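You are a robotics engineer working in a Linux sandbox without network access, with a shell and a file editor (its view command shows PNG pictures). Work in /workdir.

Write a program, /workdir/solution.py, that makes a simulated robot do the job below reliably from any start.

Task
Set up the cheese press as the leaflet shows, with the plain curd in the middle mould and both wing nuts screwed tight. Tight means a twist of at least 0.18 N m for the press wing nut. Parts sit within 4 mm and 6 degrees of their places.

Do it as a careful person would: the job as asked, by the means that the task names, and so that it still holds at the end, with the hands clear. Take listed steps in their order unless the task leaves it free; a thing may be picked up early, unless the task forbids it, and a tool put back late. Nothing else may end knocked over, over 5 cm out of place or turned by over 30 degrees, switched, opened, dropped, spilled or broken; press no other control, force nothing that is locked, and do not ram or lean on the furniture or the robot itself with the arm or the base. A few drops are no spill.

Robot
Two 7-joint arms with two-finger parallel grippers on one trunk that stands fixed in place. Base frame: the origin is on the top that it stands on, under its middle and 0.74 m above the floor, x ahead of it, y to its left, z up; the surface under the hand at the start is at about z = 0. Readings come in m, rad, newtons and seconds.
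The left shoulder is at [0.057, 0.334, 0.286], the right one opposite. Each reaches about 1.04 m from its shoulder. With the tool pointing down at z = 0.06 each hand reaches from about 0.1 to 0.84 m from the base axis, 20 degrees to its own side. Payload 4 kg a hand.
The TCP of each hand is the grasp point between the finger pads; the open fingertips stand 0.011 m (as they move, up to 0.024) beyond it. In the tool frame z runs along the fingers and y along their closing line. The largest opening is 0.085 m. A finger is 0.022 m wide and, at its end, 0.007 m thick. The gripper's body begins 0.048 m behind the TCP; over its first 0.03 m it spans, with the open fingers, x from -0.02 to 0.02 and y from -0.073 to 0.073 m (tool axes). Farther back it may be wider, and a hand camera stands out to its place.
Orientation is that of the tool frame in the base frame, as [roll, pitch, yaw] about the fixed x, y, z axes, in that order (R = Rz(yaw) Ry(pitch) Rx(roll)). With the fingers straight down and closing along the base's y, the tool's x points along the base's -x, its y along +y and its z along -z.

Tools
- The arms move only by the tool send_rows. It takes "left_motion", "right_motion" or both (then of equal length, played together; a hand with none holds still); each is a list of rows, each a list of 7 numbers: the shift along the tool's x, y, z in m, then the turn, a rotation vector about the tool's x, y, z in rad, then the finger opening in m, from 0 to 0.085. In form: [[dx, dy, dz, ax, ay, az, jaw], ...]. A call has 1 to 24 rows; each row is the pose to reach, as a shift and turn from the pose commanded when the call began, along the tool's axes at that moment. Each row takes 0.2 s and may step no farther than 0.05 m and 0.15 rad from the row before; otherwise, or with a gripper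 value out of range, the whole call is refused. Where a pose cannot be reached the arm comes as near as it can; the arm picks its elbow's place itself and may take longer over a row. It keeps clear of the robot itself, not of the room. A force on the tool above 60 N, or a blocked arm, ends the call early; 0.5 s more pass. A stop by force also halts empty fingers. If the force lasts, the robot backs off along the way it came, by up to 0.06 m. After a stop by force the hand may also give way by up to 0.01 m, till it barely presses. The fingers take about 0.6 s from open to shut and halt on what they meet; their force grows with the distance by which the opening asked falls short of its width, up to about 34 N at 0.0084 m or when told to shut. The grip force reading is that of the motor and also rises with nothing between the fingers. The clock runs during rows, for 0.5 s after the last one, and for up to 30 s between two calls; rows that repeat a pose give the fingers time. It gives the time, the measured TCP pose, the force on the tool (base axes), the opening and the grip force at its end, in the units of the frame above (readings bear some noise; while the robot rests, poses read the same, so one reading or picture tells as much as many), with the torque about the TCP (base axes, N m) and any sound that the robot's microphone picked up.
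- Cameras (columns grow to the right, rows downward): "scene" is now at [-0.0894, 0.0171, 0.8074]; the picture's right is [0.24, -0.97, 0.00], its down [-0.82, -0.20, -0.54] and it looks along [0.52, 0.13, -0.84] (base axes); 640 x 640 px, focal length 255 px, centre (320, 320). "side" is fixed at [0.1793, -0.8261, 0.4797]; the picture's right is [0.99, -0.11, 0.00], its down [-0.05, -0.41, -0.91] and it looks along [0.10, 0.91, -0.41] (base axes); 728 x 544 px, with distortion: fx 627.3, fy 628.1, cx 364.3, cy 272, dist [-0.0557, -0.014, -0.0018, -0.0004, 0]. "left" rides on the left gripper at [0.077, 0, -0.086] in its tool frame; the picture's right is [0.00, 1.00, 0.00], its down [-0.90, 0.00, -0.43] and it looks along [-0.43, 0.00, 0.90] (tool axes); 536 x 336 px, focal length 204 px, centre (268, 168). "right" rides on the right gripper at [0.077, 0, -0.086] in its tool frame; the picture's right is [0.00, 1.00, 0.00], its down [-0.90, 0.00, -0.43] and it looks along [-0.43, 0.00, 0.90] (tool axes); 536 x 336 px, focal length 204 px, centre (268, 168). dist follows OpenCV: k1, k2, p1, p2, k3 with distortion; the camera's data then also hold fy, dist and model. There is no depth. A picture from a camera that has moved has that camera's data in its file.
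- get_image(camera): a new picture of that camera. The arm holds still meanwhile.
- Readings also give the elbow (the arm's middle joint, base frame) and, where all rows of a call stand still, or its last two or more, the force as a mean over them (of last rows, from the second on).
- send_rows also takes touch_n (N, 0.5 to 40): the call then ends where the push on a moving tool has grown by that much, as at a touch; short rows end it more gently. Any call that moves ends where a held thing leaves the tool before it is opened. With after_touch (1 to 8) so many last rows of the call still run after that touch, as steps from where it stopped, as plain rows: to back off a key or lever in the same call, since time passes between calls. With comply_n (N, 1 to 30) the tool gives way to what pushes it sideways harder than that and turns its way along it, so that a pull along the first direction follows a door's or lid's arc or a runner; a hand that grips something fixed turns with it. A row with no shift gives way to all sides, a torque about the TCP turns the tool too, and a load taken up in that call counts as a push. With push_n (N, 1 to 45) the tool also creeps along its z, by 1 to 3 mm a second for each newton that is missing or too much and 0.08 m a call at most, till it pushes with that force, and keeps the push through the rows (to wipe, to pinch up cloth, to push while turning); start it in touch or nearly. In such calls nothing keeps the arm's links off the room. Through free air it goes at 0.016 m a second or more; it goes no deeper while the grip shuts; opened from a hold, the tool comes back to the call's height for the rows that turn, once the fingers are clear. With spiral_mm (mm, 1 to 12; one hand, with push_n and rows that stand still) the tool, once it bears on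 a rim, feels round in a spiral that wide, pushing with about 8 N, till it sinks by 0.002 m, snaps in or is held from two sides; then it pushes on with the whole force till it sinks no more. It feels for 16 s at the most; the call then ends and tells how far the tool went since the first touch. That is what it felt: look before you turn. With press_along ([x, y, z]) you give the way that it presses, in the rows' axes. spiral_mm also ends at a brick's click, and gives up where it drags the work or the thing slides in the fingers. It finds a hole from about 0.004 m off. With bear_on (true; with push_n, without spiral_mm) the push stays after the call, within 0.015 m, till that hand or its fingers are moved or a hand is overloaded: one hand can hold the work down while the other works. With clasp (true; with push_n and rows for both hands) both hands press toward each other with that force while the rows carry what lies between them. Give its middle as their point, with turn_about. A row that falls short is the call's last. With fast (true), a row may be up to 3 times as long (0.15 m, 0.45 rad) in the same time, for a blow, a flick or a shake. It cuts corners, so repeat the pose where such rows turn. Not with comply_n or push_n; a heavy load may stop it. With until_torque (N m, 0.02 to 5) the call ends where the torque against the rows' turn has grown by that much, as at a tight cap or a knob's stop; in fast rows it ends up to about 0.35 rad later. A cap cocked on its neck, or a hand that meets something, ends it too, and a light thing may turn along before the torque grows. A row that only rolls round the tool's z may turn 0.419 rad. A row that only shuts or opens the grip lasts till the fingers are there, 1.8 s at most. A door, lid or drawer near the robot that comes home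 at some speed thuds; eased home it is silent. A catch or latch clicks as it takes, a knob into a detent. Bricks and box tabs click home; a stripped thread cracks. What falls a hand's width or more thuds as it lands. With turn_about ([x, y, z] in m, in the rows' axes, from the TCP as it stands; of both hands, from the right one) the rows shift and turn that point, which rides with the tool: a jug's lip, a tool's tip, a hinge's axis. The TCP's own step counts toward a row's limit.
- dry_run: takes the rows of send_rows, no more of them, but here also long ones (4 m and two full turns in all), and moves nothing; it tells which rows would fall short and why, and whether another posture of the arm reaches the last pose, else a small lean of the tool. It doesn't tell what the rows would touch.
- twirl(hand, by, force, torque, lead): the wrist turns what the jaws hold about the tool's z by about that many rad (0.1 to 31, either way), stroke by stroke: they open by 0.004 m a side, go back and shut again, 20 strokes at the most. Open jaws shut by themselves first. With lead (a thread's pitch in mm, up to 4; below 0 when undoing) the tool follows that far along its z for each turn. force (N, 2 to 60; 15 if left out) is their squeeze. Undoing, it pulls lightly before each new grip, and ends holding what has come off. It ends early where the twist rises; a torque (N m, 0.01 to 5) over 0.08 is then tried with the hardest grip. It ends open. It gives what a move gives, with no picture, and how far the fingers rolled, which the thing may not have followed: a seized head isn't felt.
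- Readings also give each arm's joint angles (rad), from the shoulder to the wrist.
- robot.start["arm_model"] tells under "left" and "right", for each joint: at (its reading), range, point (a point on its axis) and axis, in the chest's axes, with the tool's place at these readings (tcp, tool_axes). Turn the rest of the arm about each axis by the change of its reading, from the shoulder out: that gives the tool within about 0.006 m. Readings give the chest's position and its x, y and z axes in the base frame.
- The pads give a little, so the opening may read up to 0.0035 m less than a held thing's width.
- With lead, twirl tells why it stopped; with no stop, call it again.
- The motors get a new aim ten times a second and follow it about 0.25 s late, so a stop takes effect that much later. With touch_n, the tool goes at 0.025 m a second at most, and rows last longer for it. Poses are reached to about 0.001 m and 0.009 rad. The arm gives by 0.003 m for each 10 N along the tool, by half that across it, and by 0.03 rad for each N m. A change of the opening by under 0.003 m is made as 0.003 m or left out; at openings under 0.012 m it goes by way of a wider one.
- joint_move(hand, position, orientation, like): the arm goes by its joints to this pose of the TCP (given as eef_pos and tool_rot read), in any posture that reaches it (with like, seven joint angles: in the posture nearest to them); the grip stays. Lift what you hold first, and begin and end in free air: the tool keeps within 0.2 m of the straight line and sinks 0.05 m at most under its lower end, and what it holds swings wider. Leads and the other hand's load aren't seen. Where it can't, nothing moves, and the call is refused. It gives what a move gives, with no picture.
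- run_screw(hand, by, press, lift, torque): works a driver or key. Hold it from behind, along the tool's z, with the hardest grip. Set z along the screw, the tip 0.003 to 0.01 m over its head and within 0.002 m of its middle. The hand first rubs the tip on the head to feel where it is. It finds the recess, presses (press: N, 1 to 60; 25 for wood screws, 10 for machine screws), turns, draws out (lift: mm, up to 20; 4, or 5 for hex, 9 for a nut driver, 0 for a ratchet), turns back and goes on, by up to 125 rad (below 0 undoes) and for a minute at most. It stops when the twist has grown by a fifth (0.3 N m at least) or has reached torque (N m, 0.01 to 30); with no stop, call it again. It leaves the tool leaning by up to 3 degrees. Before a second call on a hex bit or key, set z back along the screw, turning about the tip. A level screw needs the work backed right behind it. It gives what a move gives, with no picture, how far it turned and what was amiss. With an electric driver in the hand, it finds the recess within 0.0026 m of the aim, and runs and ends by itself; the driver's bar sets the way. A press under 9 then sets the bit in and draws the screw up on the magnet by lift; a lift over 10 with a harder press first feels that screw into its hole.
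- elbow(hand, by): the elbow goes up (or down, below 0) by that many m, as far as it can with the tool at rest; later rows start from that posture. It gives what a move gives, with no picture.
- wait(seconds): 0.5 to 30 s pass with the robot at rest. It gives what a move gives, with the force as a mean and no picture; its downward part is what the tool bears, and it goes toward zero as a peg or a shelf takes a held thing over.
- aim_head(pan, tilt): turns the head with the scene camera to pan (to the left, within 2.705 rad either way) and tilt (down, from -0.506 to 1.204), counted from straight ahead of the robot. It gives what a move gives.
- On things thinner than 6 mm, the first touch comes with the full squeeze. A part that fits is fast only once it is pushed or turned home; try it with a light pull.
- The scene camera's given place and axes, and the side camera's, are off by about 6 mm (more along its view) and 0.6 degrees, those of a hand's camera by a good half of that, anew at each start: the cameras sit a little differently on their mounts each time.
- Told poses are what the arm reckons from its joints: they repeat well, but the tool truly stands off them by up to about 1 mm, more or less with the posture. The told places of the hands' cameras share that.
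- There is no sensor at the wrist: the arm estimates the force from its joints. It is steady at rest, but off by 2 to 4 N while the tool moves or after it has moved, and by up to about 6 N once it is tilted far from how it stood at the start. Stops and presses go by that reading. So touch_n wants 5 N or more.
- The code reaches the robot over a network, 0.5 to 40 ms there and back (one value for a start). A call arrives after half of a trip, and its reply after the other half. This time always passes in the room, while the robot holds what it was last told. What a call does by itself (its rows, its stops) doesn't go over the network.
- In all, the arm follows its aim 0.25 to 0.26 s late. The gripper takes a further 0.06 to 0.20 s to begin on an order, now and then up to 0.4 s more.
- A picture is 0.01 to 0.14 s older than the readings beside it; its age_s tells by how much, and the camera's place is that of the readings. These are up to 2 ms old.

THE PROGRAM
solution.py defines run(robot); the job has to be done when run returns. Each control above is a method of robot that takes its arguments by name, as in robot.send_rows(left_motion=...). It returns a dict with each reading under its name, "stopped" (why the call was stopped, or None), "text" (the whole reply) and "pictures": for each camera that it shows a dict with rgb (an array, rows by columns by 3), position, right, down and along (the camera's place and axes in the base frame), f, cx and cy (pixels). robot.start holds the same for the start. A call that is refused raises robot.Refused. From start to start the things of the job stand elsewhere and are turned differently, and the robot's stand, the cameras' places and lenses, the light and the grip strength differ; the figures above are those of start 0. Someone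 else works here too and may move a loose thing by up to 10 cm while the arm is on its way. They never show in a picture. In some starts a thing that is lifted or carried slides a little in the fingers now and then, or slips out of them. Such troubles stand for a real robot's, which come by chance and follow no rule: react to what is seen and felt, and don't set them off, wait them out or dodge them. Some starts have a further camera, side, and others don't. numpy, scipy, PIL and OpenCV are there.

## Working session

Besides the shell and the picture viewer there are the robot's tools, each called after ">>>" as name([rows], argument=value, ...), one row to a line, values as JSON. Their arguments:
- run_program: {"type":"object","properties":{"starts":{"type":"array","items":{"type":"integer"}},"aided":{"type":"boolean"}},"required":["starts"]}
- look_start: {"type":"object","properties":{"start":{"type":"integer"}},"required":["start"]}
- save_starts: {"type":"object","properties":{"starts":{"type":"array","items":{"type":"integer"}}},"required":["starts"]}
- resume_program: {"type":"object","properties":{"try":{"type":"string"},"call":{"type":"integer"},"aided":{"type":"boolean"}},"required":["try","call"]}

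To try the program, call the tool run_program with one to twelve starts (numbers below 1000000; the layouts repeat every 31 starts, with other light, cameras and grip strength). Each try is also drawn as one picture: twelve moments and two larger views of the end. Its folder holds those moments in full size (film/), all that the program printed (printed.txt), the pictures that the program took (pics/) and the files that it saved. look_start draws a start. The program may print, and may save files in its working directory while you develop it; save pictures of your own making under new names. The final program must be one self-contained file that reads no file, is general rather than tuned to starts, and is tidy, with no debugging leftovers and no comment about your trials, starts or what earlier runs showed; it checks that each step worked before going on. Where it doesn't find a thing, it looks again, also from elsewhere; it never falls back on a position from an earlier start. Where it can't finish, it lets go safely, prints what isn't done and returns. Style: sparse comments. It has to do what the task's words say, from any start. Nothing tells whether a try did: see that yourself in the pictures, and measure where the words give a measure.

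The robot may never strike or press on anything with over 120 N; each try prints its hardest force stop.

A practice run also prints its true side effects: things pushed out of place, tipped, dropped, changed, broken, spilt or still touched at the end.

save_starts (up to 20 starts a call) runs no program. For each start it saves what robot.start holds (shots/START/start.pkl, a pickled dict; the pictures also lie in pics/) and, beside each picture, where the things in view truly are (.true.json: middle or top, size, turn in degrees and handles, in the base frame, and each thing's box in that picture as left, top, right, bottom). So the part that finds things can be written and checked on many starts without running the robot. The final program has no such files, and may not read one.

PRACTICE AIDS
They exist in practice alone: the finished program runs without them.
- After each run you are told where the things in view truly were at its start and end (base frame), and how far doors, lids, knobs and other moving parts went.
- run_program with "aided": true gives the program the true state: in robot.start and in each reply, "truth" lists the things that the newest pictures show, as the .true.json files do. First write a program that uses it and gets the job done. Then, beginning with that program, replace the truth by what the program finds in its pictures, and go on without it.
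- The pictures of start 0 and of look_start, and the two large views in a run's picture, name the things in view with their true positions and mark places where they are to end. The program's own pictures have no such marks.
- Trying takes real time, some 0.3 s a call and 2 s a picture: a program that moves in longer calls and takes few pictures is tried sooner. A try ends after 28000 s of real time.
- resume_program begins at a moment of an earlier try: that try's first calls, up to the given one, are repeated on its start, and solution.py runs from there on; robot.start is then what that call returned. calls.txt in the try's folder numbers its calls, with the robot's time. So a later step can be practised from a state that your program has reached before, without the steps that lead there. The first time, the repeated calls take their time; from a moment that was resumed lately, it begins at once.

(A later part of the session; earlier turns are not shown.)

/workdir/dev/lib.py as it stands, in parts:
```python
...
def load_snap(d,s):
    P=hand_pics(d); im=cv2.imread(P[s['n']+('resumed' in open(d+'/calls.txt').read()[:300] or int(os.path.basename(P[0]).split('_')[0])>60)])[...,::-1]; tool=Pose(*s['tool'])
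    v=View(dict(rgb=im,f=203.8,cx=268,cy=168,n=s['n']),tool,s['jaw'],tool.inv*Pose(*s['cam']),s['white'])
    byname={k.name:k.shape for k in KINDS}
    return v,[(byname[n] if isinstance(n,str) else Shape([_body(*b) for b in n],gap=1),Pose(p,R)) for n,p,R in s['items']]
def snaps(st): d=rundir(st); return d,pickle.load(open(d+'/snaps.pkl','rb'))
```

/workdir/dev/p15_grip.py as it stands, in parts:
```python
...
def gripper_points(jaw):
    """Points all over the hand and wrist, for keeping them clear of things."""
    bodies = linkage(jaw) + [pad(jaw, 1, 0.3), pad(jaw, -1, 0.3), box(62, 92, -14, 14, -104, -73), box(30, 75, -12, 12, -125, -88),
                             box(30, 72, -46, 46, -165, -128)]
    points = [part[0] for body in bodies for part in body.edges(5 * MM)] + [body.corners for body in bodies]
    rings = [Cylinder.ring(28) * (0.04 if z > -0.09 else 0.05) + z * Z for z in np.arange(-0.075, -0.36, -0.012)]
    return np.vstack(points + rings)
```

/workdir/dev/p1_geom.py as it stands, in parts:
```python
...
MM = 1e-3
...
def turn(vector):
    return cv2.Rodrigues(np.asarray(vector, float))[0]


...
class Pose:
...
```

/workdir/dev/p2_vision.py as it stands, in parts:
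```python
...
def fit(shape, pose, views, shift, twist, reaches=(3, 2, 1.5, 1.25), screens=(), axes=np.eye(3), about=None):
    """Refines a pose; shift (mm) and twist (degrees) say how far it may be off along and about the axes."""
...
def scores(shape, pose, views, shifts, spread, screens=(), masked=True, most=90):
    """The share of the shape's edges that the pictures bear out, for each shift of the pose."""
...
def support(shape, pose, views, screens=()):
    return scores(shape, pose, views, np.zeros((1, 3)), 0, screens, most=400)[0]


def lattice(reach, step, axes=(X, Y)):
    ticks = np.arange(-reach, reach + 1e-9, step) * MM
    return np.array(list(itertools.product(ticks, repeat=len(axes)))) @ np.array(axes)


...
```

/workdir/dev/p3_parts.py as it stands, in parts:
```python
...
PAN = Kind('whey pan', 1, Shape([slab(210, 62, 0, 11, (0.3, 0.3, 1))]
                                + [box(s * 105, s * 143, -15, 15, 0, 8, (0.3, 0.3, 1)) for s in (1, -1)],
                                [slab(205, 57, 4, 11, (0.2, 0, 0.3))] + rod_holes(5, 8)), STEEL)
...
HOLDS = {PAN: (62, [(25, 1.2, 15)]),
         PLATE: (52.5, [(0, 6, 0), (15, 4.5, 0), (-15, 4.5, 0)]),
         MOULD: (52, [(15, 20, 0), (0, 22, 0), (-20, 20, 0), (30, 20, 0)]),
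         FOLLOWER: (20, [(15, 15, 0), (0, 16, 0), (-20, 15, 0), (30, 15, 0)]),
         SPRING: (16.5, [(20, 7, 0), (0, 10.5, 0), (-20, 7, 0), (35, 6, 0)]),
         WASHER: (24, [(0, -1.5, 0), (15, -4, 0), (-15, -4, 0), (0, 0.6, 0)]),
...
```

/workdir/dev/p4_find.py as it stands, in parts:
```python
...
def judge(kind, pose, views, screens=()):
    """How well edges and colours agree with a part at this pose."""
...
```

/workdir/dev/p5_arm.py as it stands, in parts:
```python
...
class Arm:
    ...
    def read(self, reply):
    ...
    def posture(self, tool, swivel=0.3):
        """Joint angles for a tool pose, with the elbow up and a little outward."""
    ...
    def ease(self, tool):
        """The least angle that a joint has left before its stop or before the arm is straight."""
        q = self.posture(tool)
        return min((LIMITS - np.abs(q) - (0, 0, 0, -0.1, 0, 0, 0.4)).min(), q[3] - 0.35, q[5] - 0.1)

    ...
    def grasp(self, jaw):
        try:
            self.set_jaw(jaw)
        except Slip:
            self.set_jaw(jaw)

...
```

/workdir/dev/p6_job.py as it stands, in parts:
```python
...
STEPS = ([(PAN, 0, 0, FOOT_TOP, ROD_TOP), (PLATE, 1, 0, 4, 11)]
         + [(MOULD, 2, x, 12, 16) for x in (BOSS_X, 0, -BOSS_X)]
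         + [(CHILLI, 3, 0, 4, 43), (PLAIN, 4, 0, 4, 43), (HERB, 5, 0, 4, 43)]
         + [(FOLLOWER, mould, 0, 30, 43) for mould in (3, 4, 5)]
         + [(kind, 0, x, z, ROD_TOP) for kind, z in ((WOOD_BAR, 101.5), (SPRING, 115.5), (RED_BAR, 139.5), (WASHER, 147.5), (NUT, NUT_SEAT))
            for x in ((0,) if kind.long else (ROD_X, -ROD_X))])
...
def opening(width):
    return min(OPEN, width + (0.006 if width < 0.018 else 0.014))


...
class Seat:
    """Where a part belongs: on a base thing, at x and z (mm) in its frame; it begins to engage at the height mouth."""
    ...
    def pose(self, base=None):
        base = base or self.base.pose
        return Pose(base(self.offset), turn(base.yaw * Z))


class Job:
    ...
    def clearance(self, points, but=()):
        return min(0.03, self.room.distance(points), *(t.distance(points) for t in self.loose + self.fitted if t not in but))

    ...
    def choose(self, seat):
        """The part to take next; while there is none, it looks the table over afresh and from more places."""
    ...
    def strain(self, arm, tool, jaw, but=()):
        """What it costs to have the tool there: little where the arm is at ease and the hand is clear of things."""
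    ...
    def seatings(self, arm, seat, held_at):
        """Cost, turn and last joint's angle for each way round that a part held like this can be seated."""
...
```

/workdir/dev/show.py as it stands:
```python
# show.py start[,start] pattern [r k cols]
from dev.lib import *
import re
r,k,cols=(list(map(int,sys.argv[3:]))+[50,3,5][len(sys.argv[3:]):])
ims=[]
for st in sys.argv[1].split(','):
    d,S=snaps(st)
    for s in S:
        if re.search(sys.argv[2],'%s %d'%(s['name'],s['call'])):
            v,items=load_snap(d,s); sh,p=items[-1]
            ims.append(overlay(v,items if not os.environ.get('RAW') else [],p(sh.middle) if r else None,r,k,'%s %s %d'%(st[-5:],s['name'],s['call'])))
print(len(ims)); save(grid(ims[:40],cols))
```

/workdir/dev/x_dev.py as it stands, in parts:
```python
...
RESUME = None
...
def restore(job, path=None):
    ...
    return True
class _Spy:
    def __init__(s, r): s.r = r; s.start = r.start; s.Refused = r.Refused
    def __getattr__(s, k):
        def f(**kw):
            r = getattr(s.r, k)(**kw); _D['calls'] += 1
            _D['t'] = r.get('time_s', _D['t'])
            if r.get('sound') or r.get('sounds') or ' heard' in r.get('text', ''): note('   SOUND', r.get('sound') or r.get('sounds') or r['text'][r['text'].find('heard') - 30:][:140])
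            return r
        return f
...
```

```bash
cd /workdir; ./py dev/show.py 3,2,8,25 "placed (plain|chilli)" 45 3 6; for s in 2 8 10 25; do ./lg $s | grep -a -A1 "placed\|in hand" | grep -a "placed\|in hand" | head -16; done
```

```text
14
  68   in hand 0.84 0.80 [0.47 0.45 4.04 0.16] [ 1.11 -0.16  1.53 -0.82] w 62.0
  83   placed [ 0.86  1.67 -0.63] yaw -0.08 tilt 1.4 judge 0.75
 112   in hand 0.71 0.71 [-0.31  0.08 -0.04  0.43] [-0.16  0.02  0.48  0.07] w 52.8
 131   placed [ 0.48 -0.94 -0.31] yaw -0.09 tilt 0.3 judge 0.65
 158   in hand 0.77 0.77 [ 0.53 -0.   -0.02  0.34] [ 0.72  0.02 -0.1   0.08] w 52.0
 169   placed [ 0.11 -0.93 -0.28] yaw -0.00 tilt 0.7 judge 0.67
 196   in hand 0.74 0.74 [-0.06 -0.14  0.77 -0.02] [-0.14 -0.13  0.82 -0.05] w 50.4
 210   placed [0.42 0.02 1.45] yaw 0.00 tilt 0.2 judge 0.65
 237   in hand 0.69 0.69 [-0.08 -0.12  0.66 -0.27] [-0.09 -0.09  0.69 -0.18] w 52.0
 247   placed [-0.55 -0.22  0.08] yaw 0.00 tilt 0.3 judge 0.69
 272   in hand 0.52 0.67 [-0.3   0.03  0.17  0.87] [  8.26   0.02  -0.65 -27.41] w 37.6
 283   placed [-2.97 -0.82 -2.25] yaw 0.00 tilt 0.5 judge 0.68
 311   in hand 0.49 0.68 [ 0.33 -0.03  0.45 -2.48] [  8.9   -0.03  -1.53 -27.63] w 38.0
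 321   placed [ 0.98 -0.83 21.51] yaw 0.00 tilt 0.4 judge 0.64
  68   in hand 0.81 0.80 [-0.67  0.09  2.15  0.73] [-1.96  0.34  3.11  1.46] w 61.9
  84   placed [-0.03  0.32  0.72] yaw -0.23 tilt 1.3 judge 0.69
 113   in hand 0.71 0.71 [ 0.36  0.1   0.15 -0.06] [0.3  0.1  0.43 0.24] w 52.9
 124   placed [-0.32  0.22 -0.32] yaw 0.07 tilt 1.3 judge 0.63
 151   in hand 0.76 0.77 [-0.07 -0.09 -0.79  0.4 ] [-0.22 -0.08 -0.69  0.66] w 51.8
 162   placed [-0.43 -0.26 -0.84] yaw -0.00 tilt 0.5 judge 0.68
 191   in hand 0.76 0.76 [ 0.37 -0.13 -0.14 -0.18] [ 0.34 -0.14 -0.15 -0.13] w 51.8
 202   placed [ 0.45 -0.2   0.48] yaw 0.00 tilt 0.4 judge 0.66
 229   in hand 0.73 0.77 [ 0.02 -0.15  0.25 -0.22] [-0.61 -0.12  0.26  0.15] w 51.5
 240   placed [-0.11 -0.7   0.79] yaw -0.00 tilt 0.2 judge 0.63
 267   in hand 0.59 0.70 [-0.51 -0.11  0.26  1.32] [  8.02  -0.05  -1.67 -25.22] w 37.4
 279   placed [ 3.   -0.49 -0.6 ] yaw -0.00 tilt 0.2 judge 0.64
 307   in hand 0.52 0.68 [-0.2  -0.03  0.36 -0.72] [  7.63  -0.03  -1.66 -25.27] w 37.4
 321   placed [-0.71  0.58 21.37] yaw 0.00 tilt 0.7 judge 0.68
  68   in hand 0.84 0.84 [-0.16 -0.14  0.65 -0.01] [-1.79  0.28  4.62  2.47] w 62.0
  90   placed [-0.68 -0.38 -0.51] yaw -0.05 tilt 1.9 judge 0.73
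 117   in hand 0.75 0.76 [-0.61  0.16  0.06  0.06] [-0.49  0.07  0.5  -0.32] w 52.8
 130   placed [-0.22 -0.92  0.11] yaw 0.13 tilt 0.3 judge 0.66
 157   in hand 0.81 0.81 [ 0.12 -0.02 -0.23  0.19] [ 0.17 -0.   -0.24  0.01] w 52.0
 171   placed [ 0.44 -0.23  0.08] yaw -0.00 tilt 0.1 judge 0.68
 198   in hand 0.77 0.78 [-0.01 -0.11 -0.15 -0.12] [-0.03 -0.09 -0.16 -0.13] w 50.0
 211   placed [ 0.1  -0.75 -0.23] yaw -0.00 tilt 0.3 judge 0.62
 240   in hand 0.71 0.70 [ 0.46 -0.07  0.17 -0.32] [ 0.43 -0.05  0.21 -0.32] w 51.6
 251   placed [-0.17  0.15  0.02] yaw -0.00 tilt 0.2 judge 0.70
 276   in hand 0.58 0.70 [-0.83 -0.06  0.2  -0.29] [  6.86   0.07  -1.6  -25.2 ] w 37.6
 288   placed [ 0.41 -0.42 -1.14] yaw -0.00 tilt 0.8 judge 0.69
 316   in hand 0.53 0.72 [-0.46 -0.04  0.31  0.16] [  7.43   0.01  -1.53 -25.01] w 37.2
 332   placed [-2.27 -1.93 24.93] yaw -0.01 tilt 1.5 judge 0.65
  68   in hand 0.60 0.77 [ 0.96 -0.29  3.14 -0.56] [-6.9   0.09  9.23  5.68] w 62.0
  89   placed [-0.24 -0.33  0.8 ] yaw 0.12 tilt 2.0 judge 0.67
 116   in hand 0.67 0.67 [ 0.14  0.06 -0.19 -0.37] [ 0.13  0.03 -0.17 -0.27] w 52.7
 131   placed [ 0.29 -0.4  -0.12] yaw -0.02 tilt 0.8 judge 0.61
 159   in hand 0.74 0.74 [-1.19 -0.12 -0.49  0.41] [-1.46 -0.07 -0.22  0.6 ] w 51.5
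 173   placed [ 0.06 -0.16  0.21] yaw 0.00 tilt 0.5 judge 0.62
 200   in hand 0.70 0.71 [-0.01 -0.15 -0.39  0.22] [ 0.11 -0.17 -0.63  0.28] w 49.9
 212   placed [ 0.54 -0.35  0.64] yaw -0.00 tilt 0.3 judge 0.68
 241   in hand 0.69 0.69 [ 0.43 -0.09  0.2  -0.16] [ 0.41 -0.06  0.23 -0.02] w 52.1
 253   placed [-0.35 -0.1  -0.06] yaw -0.00 tilt 0.1 judge 0.69
 279   in hand 0.58 0.72 [-0.18  0.05  0.34  0.57] [  8.56  -0.04  -2.53 -25.11] w 37.5
 291   placed [ 1.47  0.06 20.66] yaw 0.00 tilt 1.1 judge 0.65
```

View /workdir/pics/a.png

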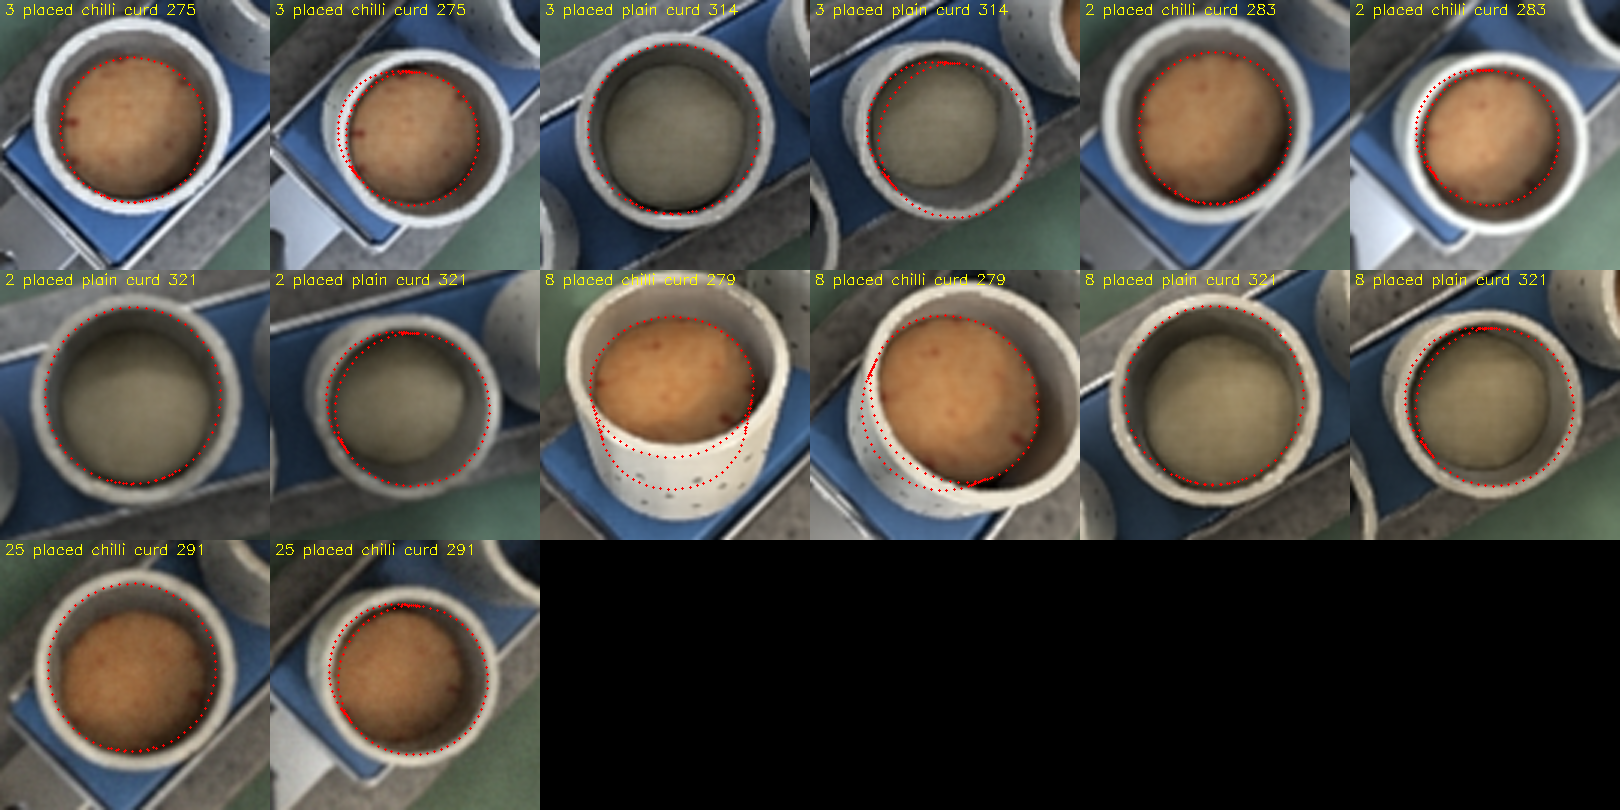

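```bash
cd /workdir; RAW=1 ./py dev/show.py 3,8 "seat (plain|chilli)" 0 1 3; cp pics/a.png pics/b.png; ./py dev/show.py 3,8 "seat (plain|chilli)" 0 1 3; cat dev/lib.py; cat dev/p1_geom.py
```

```text
12
12
import sys,glob,os,pickle,time; sys.path.insert(0,'/workdir')
for f in sorted(glob.glob('/workdir/dev/p[0-9]*.py'),key=lambda f:float('0.'+os.path.basename(f)[1:].split('_')[0])):
    exec(compile(open(f).read(),f,'exec'),globals())
from dev.v import up,grid,save,shots
np.set_printoptions(precision=2,suppress=True,linewidth=200)
def told(s):
    R=np.stack([s['right'],s['down'],s['along']],1); U,_,V=np.linalg.svd(R); return Pose(s['position'],U@V)
def toolof(s):
    h=s['hand']; return Pose(s['state'][h+'_eef_pos'],Rotation.from_euler('xyz',s['state'][h+'_tool_rot']).as_matrix())
def overlay(v,items,centre=None,r=50,k=3,label='',mask=False):
    im=v.rgb[...,::-1].astype(np.uint8)
    if mask: im[v.free==0]=im[v.free==0]//2+np.array([60,0,60],np.uint8)
    if centre is None: o=np.zeros(2)
    else:
        c=np.clip(np.round(v.project(np.array(centre))).astype(int),-100,600); o=c-r
        im=np.pad(im,((400,400),(400,400),(0,0)))[o[1]+400:o[1]+400+2*r,o[0]+400:o[0]+400+2*r]
    im=up(im,k)
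    for sh,p in items:
        _,uv,_,_=v.edges(sh,v.pose.inv*p,(),not mask)
        for u in (uv-o+0.5)*k-0.5: cv2.circle(im,tuple(np.round(u).astype(int)),1 if k>2 else 0,(0,0,255) if k>2 else (0,255,255),-1)
    im=np.ascontiguousarray(im[::-1,::-1])
    cv2.putText(im,label,(4,14),0,0.5,(0,255,255),1)
    return im

def survey_views(st):
    out={}
    for h in ('left','right'):
        out[h]=[View(s,toolof(s),0.085,CAMERA) for s in shots('005_start%d'%st) if s['hand']==h and s['name'][:3]=='sur']
        w=board_white(out[h])
        for v in out[h]: v.set_white(w)
    return out
def topmap(V,things=(),k=1):
    im=np.stack([chart(V,[v.rgb[...,c] for v in V],0.02) for c in (2,1,0)],2).astype(np.uint8)
    im=up(im[::-1,::-1],k)
    px=lambda p:((np.array(CELLS)-0.5-(p[...,1::-1]-CORNER[::-1])/CELL)*k-0.5)
    for t in things:
        p,_,_=t.shape.edges(t.pose.inv(t.middle+Z))
        for u in px(t.pose(p))[::2]: cv2.circle(im,tuple(u.round().astype(int)),0,(0,255,255),-1)
        cv2.putText(im,'%s %.2f'%(t.kind.name[:3],t.score),tuple((px(t.middle)+(-20,-12*k)).astype(int)),0,0.35,(255,255,255),1)
    return im
def note(*a): pass
def snap(*a): pass
def rundir(st): return sorted(glob.glob('/workdir/runs/*_start%s'%st))[-1] if '_' not in str(st) else '/workdir/runs/'+st
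def hand_pics(d): return [f for f in sorted(glob.glob(d+'/pics/*.png'),key=lambda f:int(os.path.basename(f).split('_')[0])) if not os.path.basename(f).startswith('000_')]
def _body(name,dd):
    b=object.__new__(globals()[name]); b.__dict__.update(dd); return b
def load_snap(d,s):
    P=hand_pics(d); im=cv2.imread(P[s['n']+('resumed' in open(d+'/calls.txt').read()[:300] or int(os.path.basename(P[0]).split('_')[0])>60)])[...,::-1]; tool=Pose(*s['tool'])
    v=View(dict(rgb=im,f=203.8,cx=268,cy=168,n=s['n']),tool,s['jaw'],tool.inv*Pose(*s['cam']),s['white'])
    byname={k.name:k.shape for k in KINDS}
    return v,[(byname[n] if isinstance(n,str) else Shape([_body(*b) for b in n],gap=1),Pose(p,R)) for n,p,R in s['items']]
def snaps(st): d=rundir(st); return d,pickle.load(open(d+'/snaps.pkl','rb'))
"""Assembles the cheese press: pan, plate, moulds, curds, followers, bars, springs, washers and wing nuts."""
import copy
import functools
import itertools

import cv2
import numpy as np
from scipy.spatial.transform import Rotation

MM = 1e-3
DEG = np.pi / 180
X, Y, Z = np.eye(3)


class Trouble(Exception):
    """A step didn't work."""


class Slip(Trouble):
    """The part is no longer in the fingers."""


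# ---------------------------------------------------------------- poses

def unit(v):
    return v / np.linalg.norm(v, axis=-1, keepdims=True)


def turn(vector):
    return cv2.Rodrigues(np.asarray(vector, float))[0]


def turn_of(R):
    return Rotation.from_matrix(R).as_rotvec()


def turn_onto(a, b):
    axis = np.cross(a, b)
    size = np.linalg.norm(axis)
    return turn(axis / size * np.arctan2(size, a @ b)) if size > 1e-9 else turn(X * np.pi * (a @ b < 0))


def wrap(angle, period=2 * np.pi):
    return (angle + period / 2) % period - period / 2


class Pose:
    def __init__(self, p=(0, 0, 0), R=np.eye(3)):
        self.p, self.R = np.array(p, float), np.array(R, float)

    def __call__(self, points):
        return np.asarray(points) @ self.R.T + self.p

    def __mul__(self, other):
        return Pose(self(other.p), self.R @ other.R)

    def __add__(self, shift):
        return Pose(self.p + shift, self.R)

    @property
    def inv(self):
        return Pose(-self.p @ self.R, self.R.T)

    @property
    def yaw(self):
        return np.arctan2(self.R[1, 0], self.R[0, 0])

    @property
    def tilt(self):
        return np.arccos(np.clip(self.R[2, 2], -1, 1))

    def turned(self, vector, about=None):
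        about = self.p if about is None else about
        R = turn(vector)
        return Pose(about + R @ (self.p - about), R @ self.R)


# ---------------------------------------------------------------- shapes (given in mm)

def segment(a, b, gap):
    n = max(2, int(np.linalg.norm(b - a) / gap))
    return a + (b - a) * ((np.arange(n) + 0.5) / n)[:, None], np.tile(unit(b - a), (n, 1))


class Cylinder:
    """Upright cylinder; weights are those of its lower rim, its sides and its upper rim."""

    def __init__(self, r, z0, z1, x=0, y=0, weights=(1, 1, 1)):
        self.r, self.z0, self.z1, self.axis = r * MM, z0 * MM, z1 * MM, np.array([x, y, 0]) * MM
        self.weights = weights
        self.spokes = self.ring(24)
        self.normals = np.vstack([self.spokes, -Z, Z])
        self.offsets = np.r_[self.spokes @ self.axis + self.r * np.cos(np.pi / 24), -self.z0, self.z1]
        self.corners = np.vstack([self.axis + self.r * self.ring(12) + z * Z for z in (self.z0, self.z1)])

    @staticmethod
    def ring(n):
        a = np.arange(n) * 2 * np.pi / n
        return np.stack([np.cos(a), np.sin(a), 0 * a], 1)

    def edges(self, gap):
        ring = self.ring(max(20, int(2 * np.pi * self.r / gap)))
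        return [(self.axis + self.r * ring + z * Z, np.cross(Z, ring), w)
                for z, w in ((self.z0, self.weights[0]), (self.z1, self.weights[2])) if w]

    def outline(self, eye, gap):
        d = (eye - self.axis)[:2]
        if not self.weights[1] or np.linalg.norm(d) < 1.5 * self.r:
            return []
        angles = np.arctan2(d[1], d[0]) + np.array([1, -1]) * np.arccos(self.r / np.linalg.norm(d))
        feet = [self.axis + self.r * np.array([np.cos(a), np.sin(a), 0]) for a in angles]
        return [(*segment(f + self.z0 * Z, f + self.z1 * Z, gap), self.weights[1]) for f in feet]


class Prism:
    """Convex polygon swept along a vector; weights are those of the first face, the sides and the last face."""

    def __init__(self, polygon, sweep, weights=(1, 1, 1)):
        self.polygon, self.sweep, self.weights = np.array(polygon, float) * MM, np.array(sweep, float) * MM, weights
        self.corners = np.vstack([self.polygon, self.polygon + self.sweep])
        sides = unit(np.cross(np.roll(self.polygon, -1, 0) - self.polygon, self.sweep))
        sides *= np.sign(np.sum(sides * (self.polygon - self.polygon.mean(0)), 1))[:, None]
        self.normals = np.vstack([sides, unit(self.sweep), -unit(self.sweep)])
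        self.offsets = (self.corners @ self.normals.T).max(0)

    def edges(self, gap):
        lines = []
        for a, b in zip(self.polygon, np.roll(self.polygon, -1, 0)):
            lines += zip((a, a, a + self.sweep), (b, a + self.sweep, b + self.sweep), self.weights)
        return [(*segment(a, b, gap), w) for a, b, w in lines if w]

    def outline(self, eye, gap):
        return []


def box(x0, x1, y0, y1, z0, z1, weights=(1, 1, 1)):
    return Prism([(x0, y0, z0), (x1, y0, z0), (x1, y1, z0), (x0, y1, z0)], (0, 0, z1 - z0), weights)


def slab(length, width, z0, z1, weights=(1, 1, 1)):
    return box(-length / 2, length / 2, -width / 2, width / 2, z0, z1, weights)


def depth_in(body, points):
    return (body.offsets - points @ body.normals.T).min(-1)


def crossing(body, points, rays, grow):
    """Where rays from the points enter and leave a convex body."""
    room = body.offsets + grow - points @ body.normals.T
    rate = rays @ body.normals.T
    t = room / np.where(np.abs(rate) < 1e-9, 1e-9, rate)
    return np.where(rate <= -1e-9, t, 0).max(1).clip(0), np.where(rate > -1e-9, t, 1).min(1)


class Shape:
    """Convex solids less convex hollows, with sample points on their edges."""

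    def __init__(self, solids, hollows=(), gap=2.0):
        self.solids, self.hollows, self.gap = solids, list(hollows), gap * MM
        self.corners = np.vstack([s.corners for s in solids])
        self.middle = (self.corners.min(0) + self.corners.max(0)) / 2
        self.size = np.ptp(self.corners, axis=0)
        self.fixed = [e for body in solids + self.hollows for e in body.edges(self.gap)]
        core = self.middle + self.size * np.random.default_rng(0).uniform(-0.5, 0.5, (4000, 3))
        self.core = core[self.holds(core)][:200]

    def hides(self, points, eye):
        rays, hidden = eye - points, np.zeros(len(points), bool)
        gaps = [crossing(h, points, rays, 0.25 * MM) for h in self.hollows]
        for solid in self.solids:
            a, b = crossing(solid, points, rays, -0.15 * MM)
            hit = b > a
            for c, d in gaps:
                hit &= (a < c) | (b > d)
            hidden |= hit
        return hidden

    def edges(self, eye):
        """Points, tangents and weights of the edges that an eye in the shape's frame sees."""
        parts = self.fixed + [e for s in self.solids for e in s.outline(eye, self.gap)]
        points, tangents = (np.vstack([part[i] for part in parts]) for i in (0, 1))
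        weights = np.concatenate([np.full(len(p), w, float) for p, _, w in parts])
        seen = ~self.hides(points, eye)
        return points[seen], tangents[seen], weights[seen]

    def holds(self, points, margin=0.0):
        inside = np.any([depth_in(s, points) > -margin for s in self.solids], 0)
        for hollow in self.hollows:
            inside &= depth_in(hollow, points) < margin
        return inside
```

View /workdir/pics/a.png

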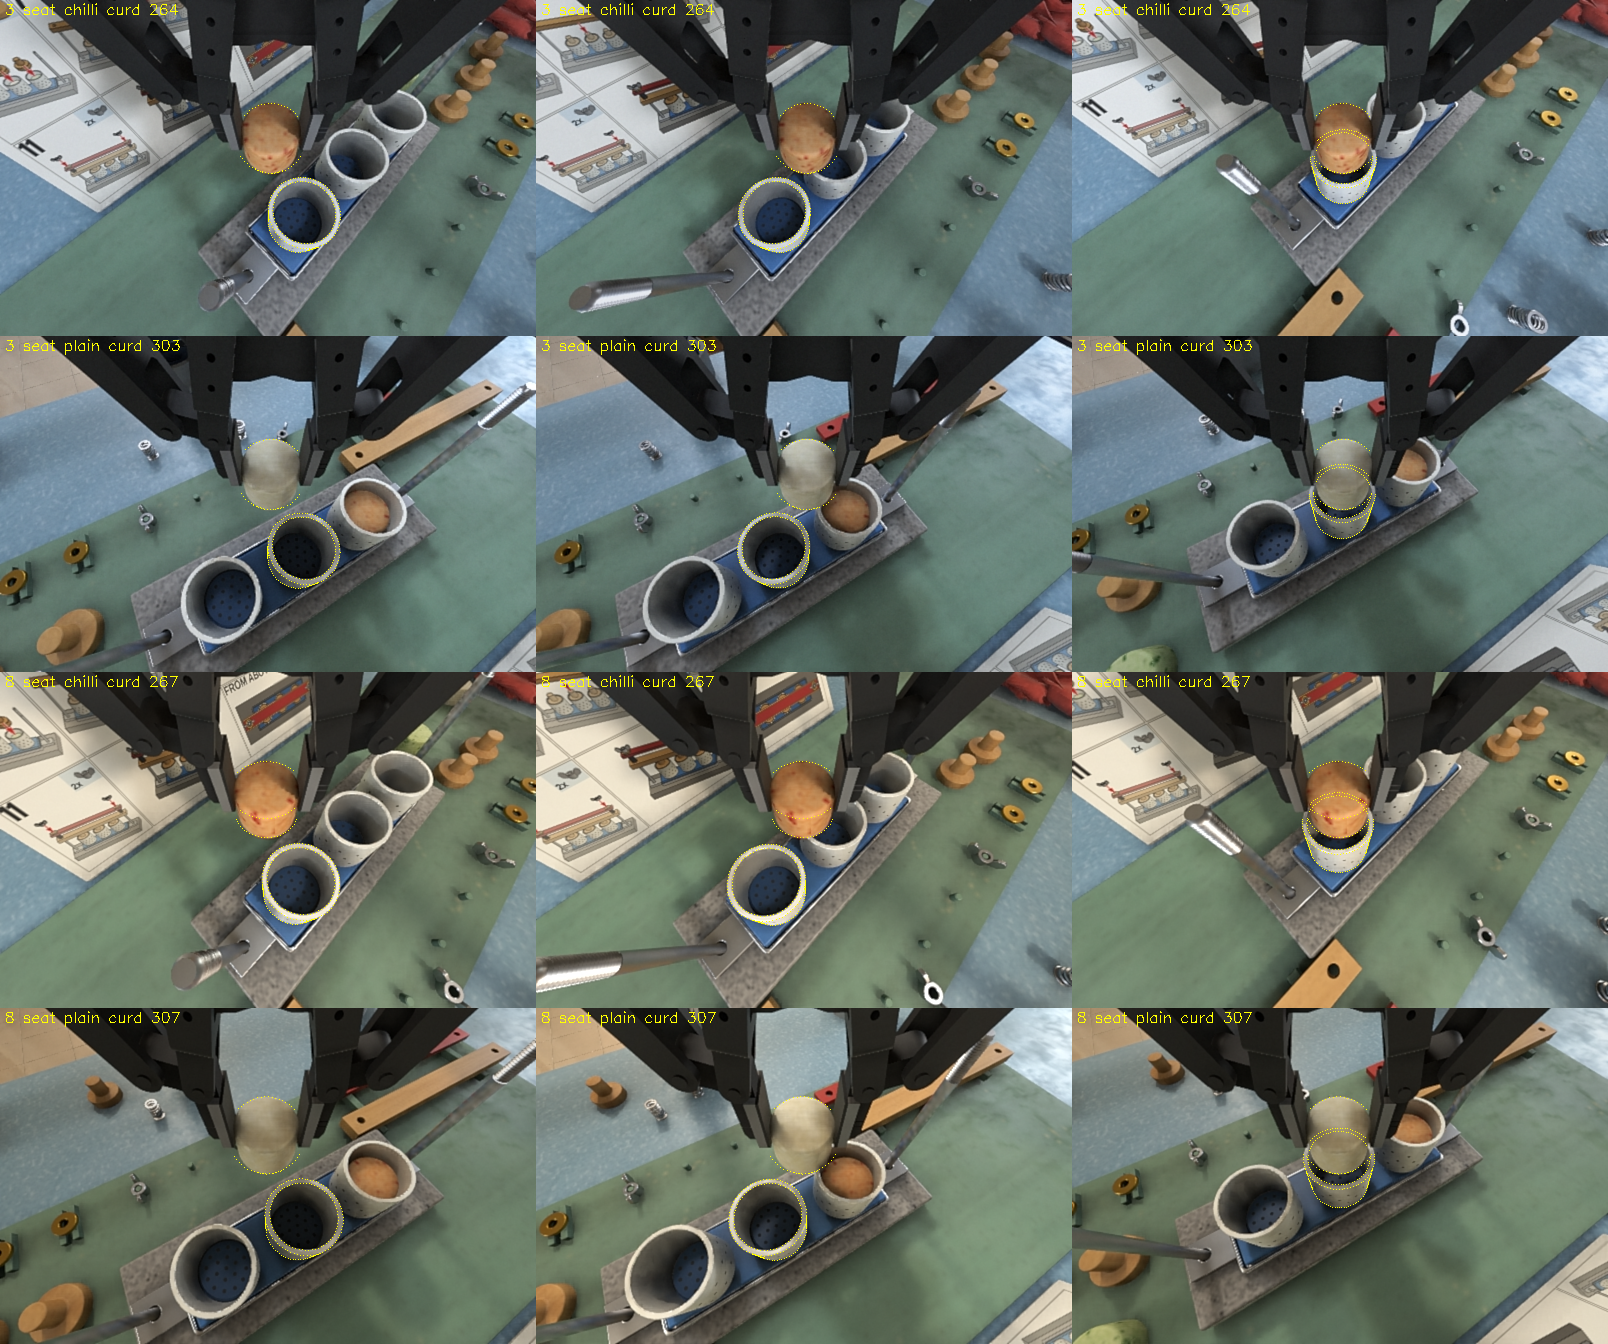

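```bash
cd /workdir; ./lg 17 "mount" 22 220; sed -n 48,92p runs/022_start17/calls.txt | cut -c1-200
```

```text
  22 left mount [-1.19  1.2  -1.69] [ 0.01 -0.04  0.12] white [-0.18 -0.15  4.34]
  41 right mount [-0.35  0.43  2.58] [-0.   -0.08 -0.47] white [-0.16 -0.16  4.48]
  41 stock [('wooden ', 311, 369, 25, 0, 0.95), ('red bar', 252, 369, 22, 0, 0.89), ('whey pa', 494, 374, 14, 0, 0.72), ('drainin', 404, 389, 15, 0, 0.66), ('chilli ', 427, -205, 21, 0, 0.91), ('herb cu', 473, 50, 22, 0,
  41 == whey pan [ 0.  0. 24.]
  41   plan left cost 9.5 lean 25 [0.84 1.8  0.7  2.04] [0.65 2.22 0.21 1.78]
  49   seen whey pan 0.83 moved [ 1.11  0.34 -0.98] z 7.1 tilt 0.7
  49   there 0.77
  54   there 0.75
  56   grip 62.0 [ 0.67 -0.15  0.07] F 34.3
  67   in hand 0.76 0.69 [-0.56  0.46  3.39  0.31] [-3.91  0.41  1.91  0.64] w 62.0
  67   seat [ 0.25 -0.09 -0.9 ] 0.05 support [0.71 0.69 0.  ]
  75    settle 7 [ 0.1   0.15 -0.98  0.56  0.15  0.08]
  76   enter False [  0.84   0.16 128.58] depth 136.5 release 0.0 [ 0.9  0.7 -0.6]
  79   down [ 0.54 -0.24 -2.42] [ 1.2 -0.2  0.1]
  89   placed [0.1  0.36 1.33] yaw -0.12 tilt 0.4 judge 0.65
  89 == draining plate [0. 0. 4.]
  89   plan left cost 1.9 lean 0 [0.64 2.18 0.47 1.08] [0.63 2.01 0.63 0.45]
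  91    short [  0.19 -30.75  -8.58] [-1.72 -0.93 26.71] [0.33 0.52 0.33] [-1.33  1.14 -2.31  1.78 -2.24 -2.04  3.07]
  91   TROUBLE the left hand fell short [(0.0853, 0.0), (0.0853, 0.0)]
  91   plan left cost 1.9 lean 0 [0.64 2.18 0.47 1.08] [0.63 2.01 0.63 0.45]
  92    short [  0.5 -67.5 -17.7] [-3.92 -1.12 57.91] [0.33 0.56 0.34] [-1.33  1.14 -2.31  1.78 -2.24 -2.04  3.07]
  92   TROUBLE the left hand fell short [(0.0853, 0.0), (0.0853, 0.0)]
48 112.4 s wait
49 112.5 s get_image
50 112.8 s dry_run
51 114.1 s send_rows
52 116.2 s send_rows
53 117.3 s wait
54 117.3 s get_image
55 118.9 s send_rows
56 120.0 s send_rows
57 121.4 s send_rows
58 124.4 s send_rows
59 127.0 s send_rows
60 128.0 s wait
61 128.1 s get_image
62 129.7 s send_rows
63 130.7 s wait
64 130.8 s get_image
65 132.2 s send_rows
66 133.2 s wait
67 133.2 s get_image
68 134.2 s send_rows
69 135.2 s send_rows
70 136.1 s send_rows
71 137.0 s send_rows
72 138.0 s send_rows
73 138.9 s send_rows
74 139.9 s send_rows
75 140.9 s send_rows
76 143.4 s send_rows
77 148.4 s send_rows
78 149.5 s send_rows
79 151.1 s send_rows
80 152.0 s send_rows
81 152.8 s send_rows
82 157.9 s send_rows
83 162.8 s send_rows
84 163.9 s send_rows
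85 165.0 s wait
86 165.0 s get_image
87 166.4 s send_rows
88 167.4 s wait
89 167.5 s get_image
90 172.8 s send_rows
91 177.1 s send_rows
92 178.0 s send_rows
```

```bash
cd /workdir; ls runs/022_start17/*.pkl; cat > dev/job0.py <<'EOF'
from dev.lib import *
import gzip
_src=open('/workdir/dev/x_dev.py').read()
exec(_src[_src.index('def _mk'):_src.index('class _Spy')],globals())
_D=dict(calls=0); RESUME=None
class FakeRobot:
    start=pickle.load(open('/workdir/shots/0/start.pkl','rb'))
def load_job(path):
    job=Job(FakeRobot); restore(job,path); return job
def next_seat(job):
    kind,base,*place=STEPS[len(job.fitted)-1]; return Seat(kind,job.fitted[base],*place)
EOF
cat > /tmp/a.py <<'EOF'
from dev.job0 import *
job=load_job('022_start17/state41.pkl'); seat=next_seat(job); th=job.choose(seat); arm=job.arms[0]
h=grasp(PAN,HOLDS[PAN][1][0],0)
print(job.seatings(arm,seat,h))
for spin in (0,np.pi):
    t=seat.pose()*Pose(R=turn(spin*Z))*h
    print(arm.posture(t),arm.posture(t+Z*0.07),arm.posture(t+Z*0.2),arm.ease(t), job.clearance(t(gripper_points(0.07))))
    t=th.pose*grasp(PAN,HOLDS[PAN][1][0],spin); print('pick',job.strain(arm,t,opening(0.062),[th]),arm.posture(t),job.clearance(t(gripper_points(0.076)),[th]))
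EOF
./py /tmp/a.py
```

```text
runs/022_start17/snaps.pkl
runs/022_start17/state41.pkl
runs/022_start17/state89.pkl
[(np.float64(8.312650915877814), 0, np.float64(1.7834638938848801)), (np.float64(inf), 3.141592653589793, np.float64(-2.9144336198417937))]
[-0.04  0.65 -0.5   2.22 -0.58  0.21  1.78] [-0.16  0.48 -0.64  2.17 -0.29  0.42  1.43] [-0.52  0.28 -1.04  1.96 -0.2   0.84  1.21] 0.1079153950838839 0.0035264886756835034
pick 1.0350761002636697 [-0.63  0.84 -0.41  1.8  -0.17  0.7   2.04] 0.011357864726747765
[ 0.57  0.81 -0.42  1.75  0.63  1.11 -2.91] [ 0.54  0.68 -0.47  1.7   0.56  1.26 -2.83] [ 0.48  0.51 -0.56  1.52  0.48  1.58 -2.7 ] -0.2604336198417939 0.0035264833380312666
pick 11.447838340046346 [-0.1   0.81 -0.42  1.88  1.    0.91 -2.59] 0.0014147524251566512
```

```bash
cd /workdir; cat > /tmp/a.py <<'EOF'
from dev.job0 import *
for st in (3,2,8,10,25):
    d,S=snaps(st); states=sorted(int(f.split('state')[1][:-4]) for f in glob.glob(d+'/state*.pkl'))
    for call in sorted({s['call'] for s in S if s['name'].startswith('placed') and 'curd' in s['name']}):
        job=load_job(os.path.basename(d)+'/state%d.pkl'%max(c for c in states if c<call)); seat=next_seat(job)
        views=[load_snap(d,s)[0] for s in S if s['call']==call and s['name'].startswith('placed')]
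        screens=[(t.shape,t.pose) for t in job.fitted]; goal=seat.pose(); sh=seat.kind.shape
        out=[]
        for z in (-6,-3,0,3,6,12,20):
            shifts=lattice(2,1)+Z*z*MM; m=scores(sh,goal,views,shifts,0,screens,most=200); out.append(m.max())
        shifts=lattice(2,1); m=scores(sh,goal,views,shifts,0,screens,most=200)
        pose=fit(sh,goal+shifts[m.argmax()],views,1,(1,1,0.7),(2,1.5,1.25),screens)
        print(st,seat.kind.name,np.array(out),(pose.p-goal.p)/MM,'%.2f %.2f'%(support(sh,pose,views,screens),judge(seat.kind,pose,views,screens)))
EOF
./py /tmp/a.py; grep -ah stock runs/022_start*/log.txt | head -3 | cut -c1-900
```

```text
3 chilli curd [0.79 0.81 0.82 0.82 0.83 0.84 0.86] [-0.89  0.07 -1.1 ] 0.83 0.69
3 plain curd [0.73 0.72 0.71 0.7  0.7  0.73 0.84] [-0.71 -0.55 -1.68] 0.71 0.60
2 chilli curd [0.78 0.78 0.79 0.81 0.81 0.85 0.89] [-1.07  0.73  1.3 ] 0.76 0.62
2 plain curd [0.66 0.65 0.65 0.68 0.69 0.72 0.84] [ 0.14  1.44 -1.85] 0.66 0.54
8 chilli curd [0.72 0.78 0.78 0.73 0.72 0.68 0.79] [ 2.78 -0.13 -0.56] 0.73 0.64
8 plain curd [0.76 0.76 0.75 0.71 0.72 0.71 0.82] [ 1.46  0.61 -0.79] 0.75 0.66
10 chilli curd [0.8  0.82 0.8  0.77 0.75 0.69 0.78] [0.45 0.88 0.05] 0.79 0.69
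10 plain curd [0.73 0.73 0.73 0.72 0.71 0.73 0.81] [-2.23 -0.89 -1.39] 0.74 0.63
25 chilli curd [0.77 0.78 0.79 0.81 0.81 0.8  0.86] [-0.36  1.9  -0.92] 0.77 0.62
  42 stock [('wooden ', 311, 270, 26, 0, 0.94), ('red bar', 251, 270, 22, 0, 0.89), ('whey pa', 490, 257, 14, 0, 0.83), ('drainin', 403, 290, 16, 0, 0.8), ('chilli ', 415, -318, 21, 0, 0.9), ('mould', 495, -394, 29, 0, 0.85), ('plain c', 415, -381, 21, 0, 0.85), ('washer', 255, -257, 17, 0, 0.84), ('mould', 494, -210, 29, 0, 0.84), ('mould', 494, -296, 29, 0, 0.83), ('washer', 255, -196, 17, 0, 0.82), ('herb cu', 340, -205, 21, 0, 0.81), ('followe', 495, -123, 24, 0, 0.79), ('followe', 334, -296, 24, 0, 0.78), ('followe', 342, -399, 24, 0, 0.67), ('spring', 223, 78, 19, 0, 0.78), ('spring', 235, -85, 12, 24, 0.77), ('spring', 139, -56, 12, 0, 0.73), ('wing nu', 208, 38, 9, 0, 0.6), ('wing nu', -79, 5, 13, 0, 0.49), ('wing nu', -57, 36, 27, 20, 0.42)]
 388 stock [('wooden ', 311, 270, 26, 0, 0.94), ('red bar', 251, 270, 22, 0, 0.89), ('washer', 255, -257, 17, 0, 0.84), ('washer', 255, -196, 17, 0, 0.82), ('herb cu', 340, -205, 21, 0, 0.81), ('followe', 495, -123, 24, 0, 0.79), ('followe', 334, -296, 24, 0, 0.78), ('followe', 342, -399, 24, 0, 0.67), ('plain c', 207, -686, 38, 86, 0.41), ('spring', 223, 78, 20, 0, 0.69), ('wing nu', 238, -83, 17, 0, 0.68), ('spring', 139, -56, 12, 0, 0.67), ('wing nu', 209, 37, 10, 0, 0.49), ('spring', -44, -521, 26, 89, 0.47), ('wing nu', -35, -646, 25, 126, 0.32)]
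 425 stock [('wooden ', 311, 270, 26, 0, 0.94), ('red bar', 251, 270, 22, 0, 0.89), ('washer', 255, -257, 17, 0, 0.84), ('washer', 255, -196, 17, 0, 0.82), ('herb cu', 340, -205, 21, 0, 0.81), ('followe', 495, -123, 24, 0, 0.79), ('followe', 334, -296, 24, 0, 0.78), ('followe', 342, -399, 24, 0, 0.67), ('plain c', 520, -691, 38, 85, 0.38), ('spring', 224, 78, 20, 0, 0.67), ('wing nu', 239, -83, 17, 0, 0.67), ('spring', 139, -56, 12, 0, 0.67), ('spring', 553, -183, 21, 88, 0.51), ('wing nu', 209, 37, 10, 0, 0.49), ('wing nu', -50, -522, 11, 124, 0.33)]
```

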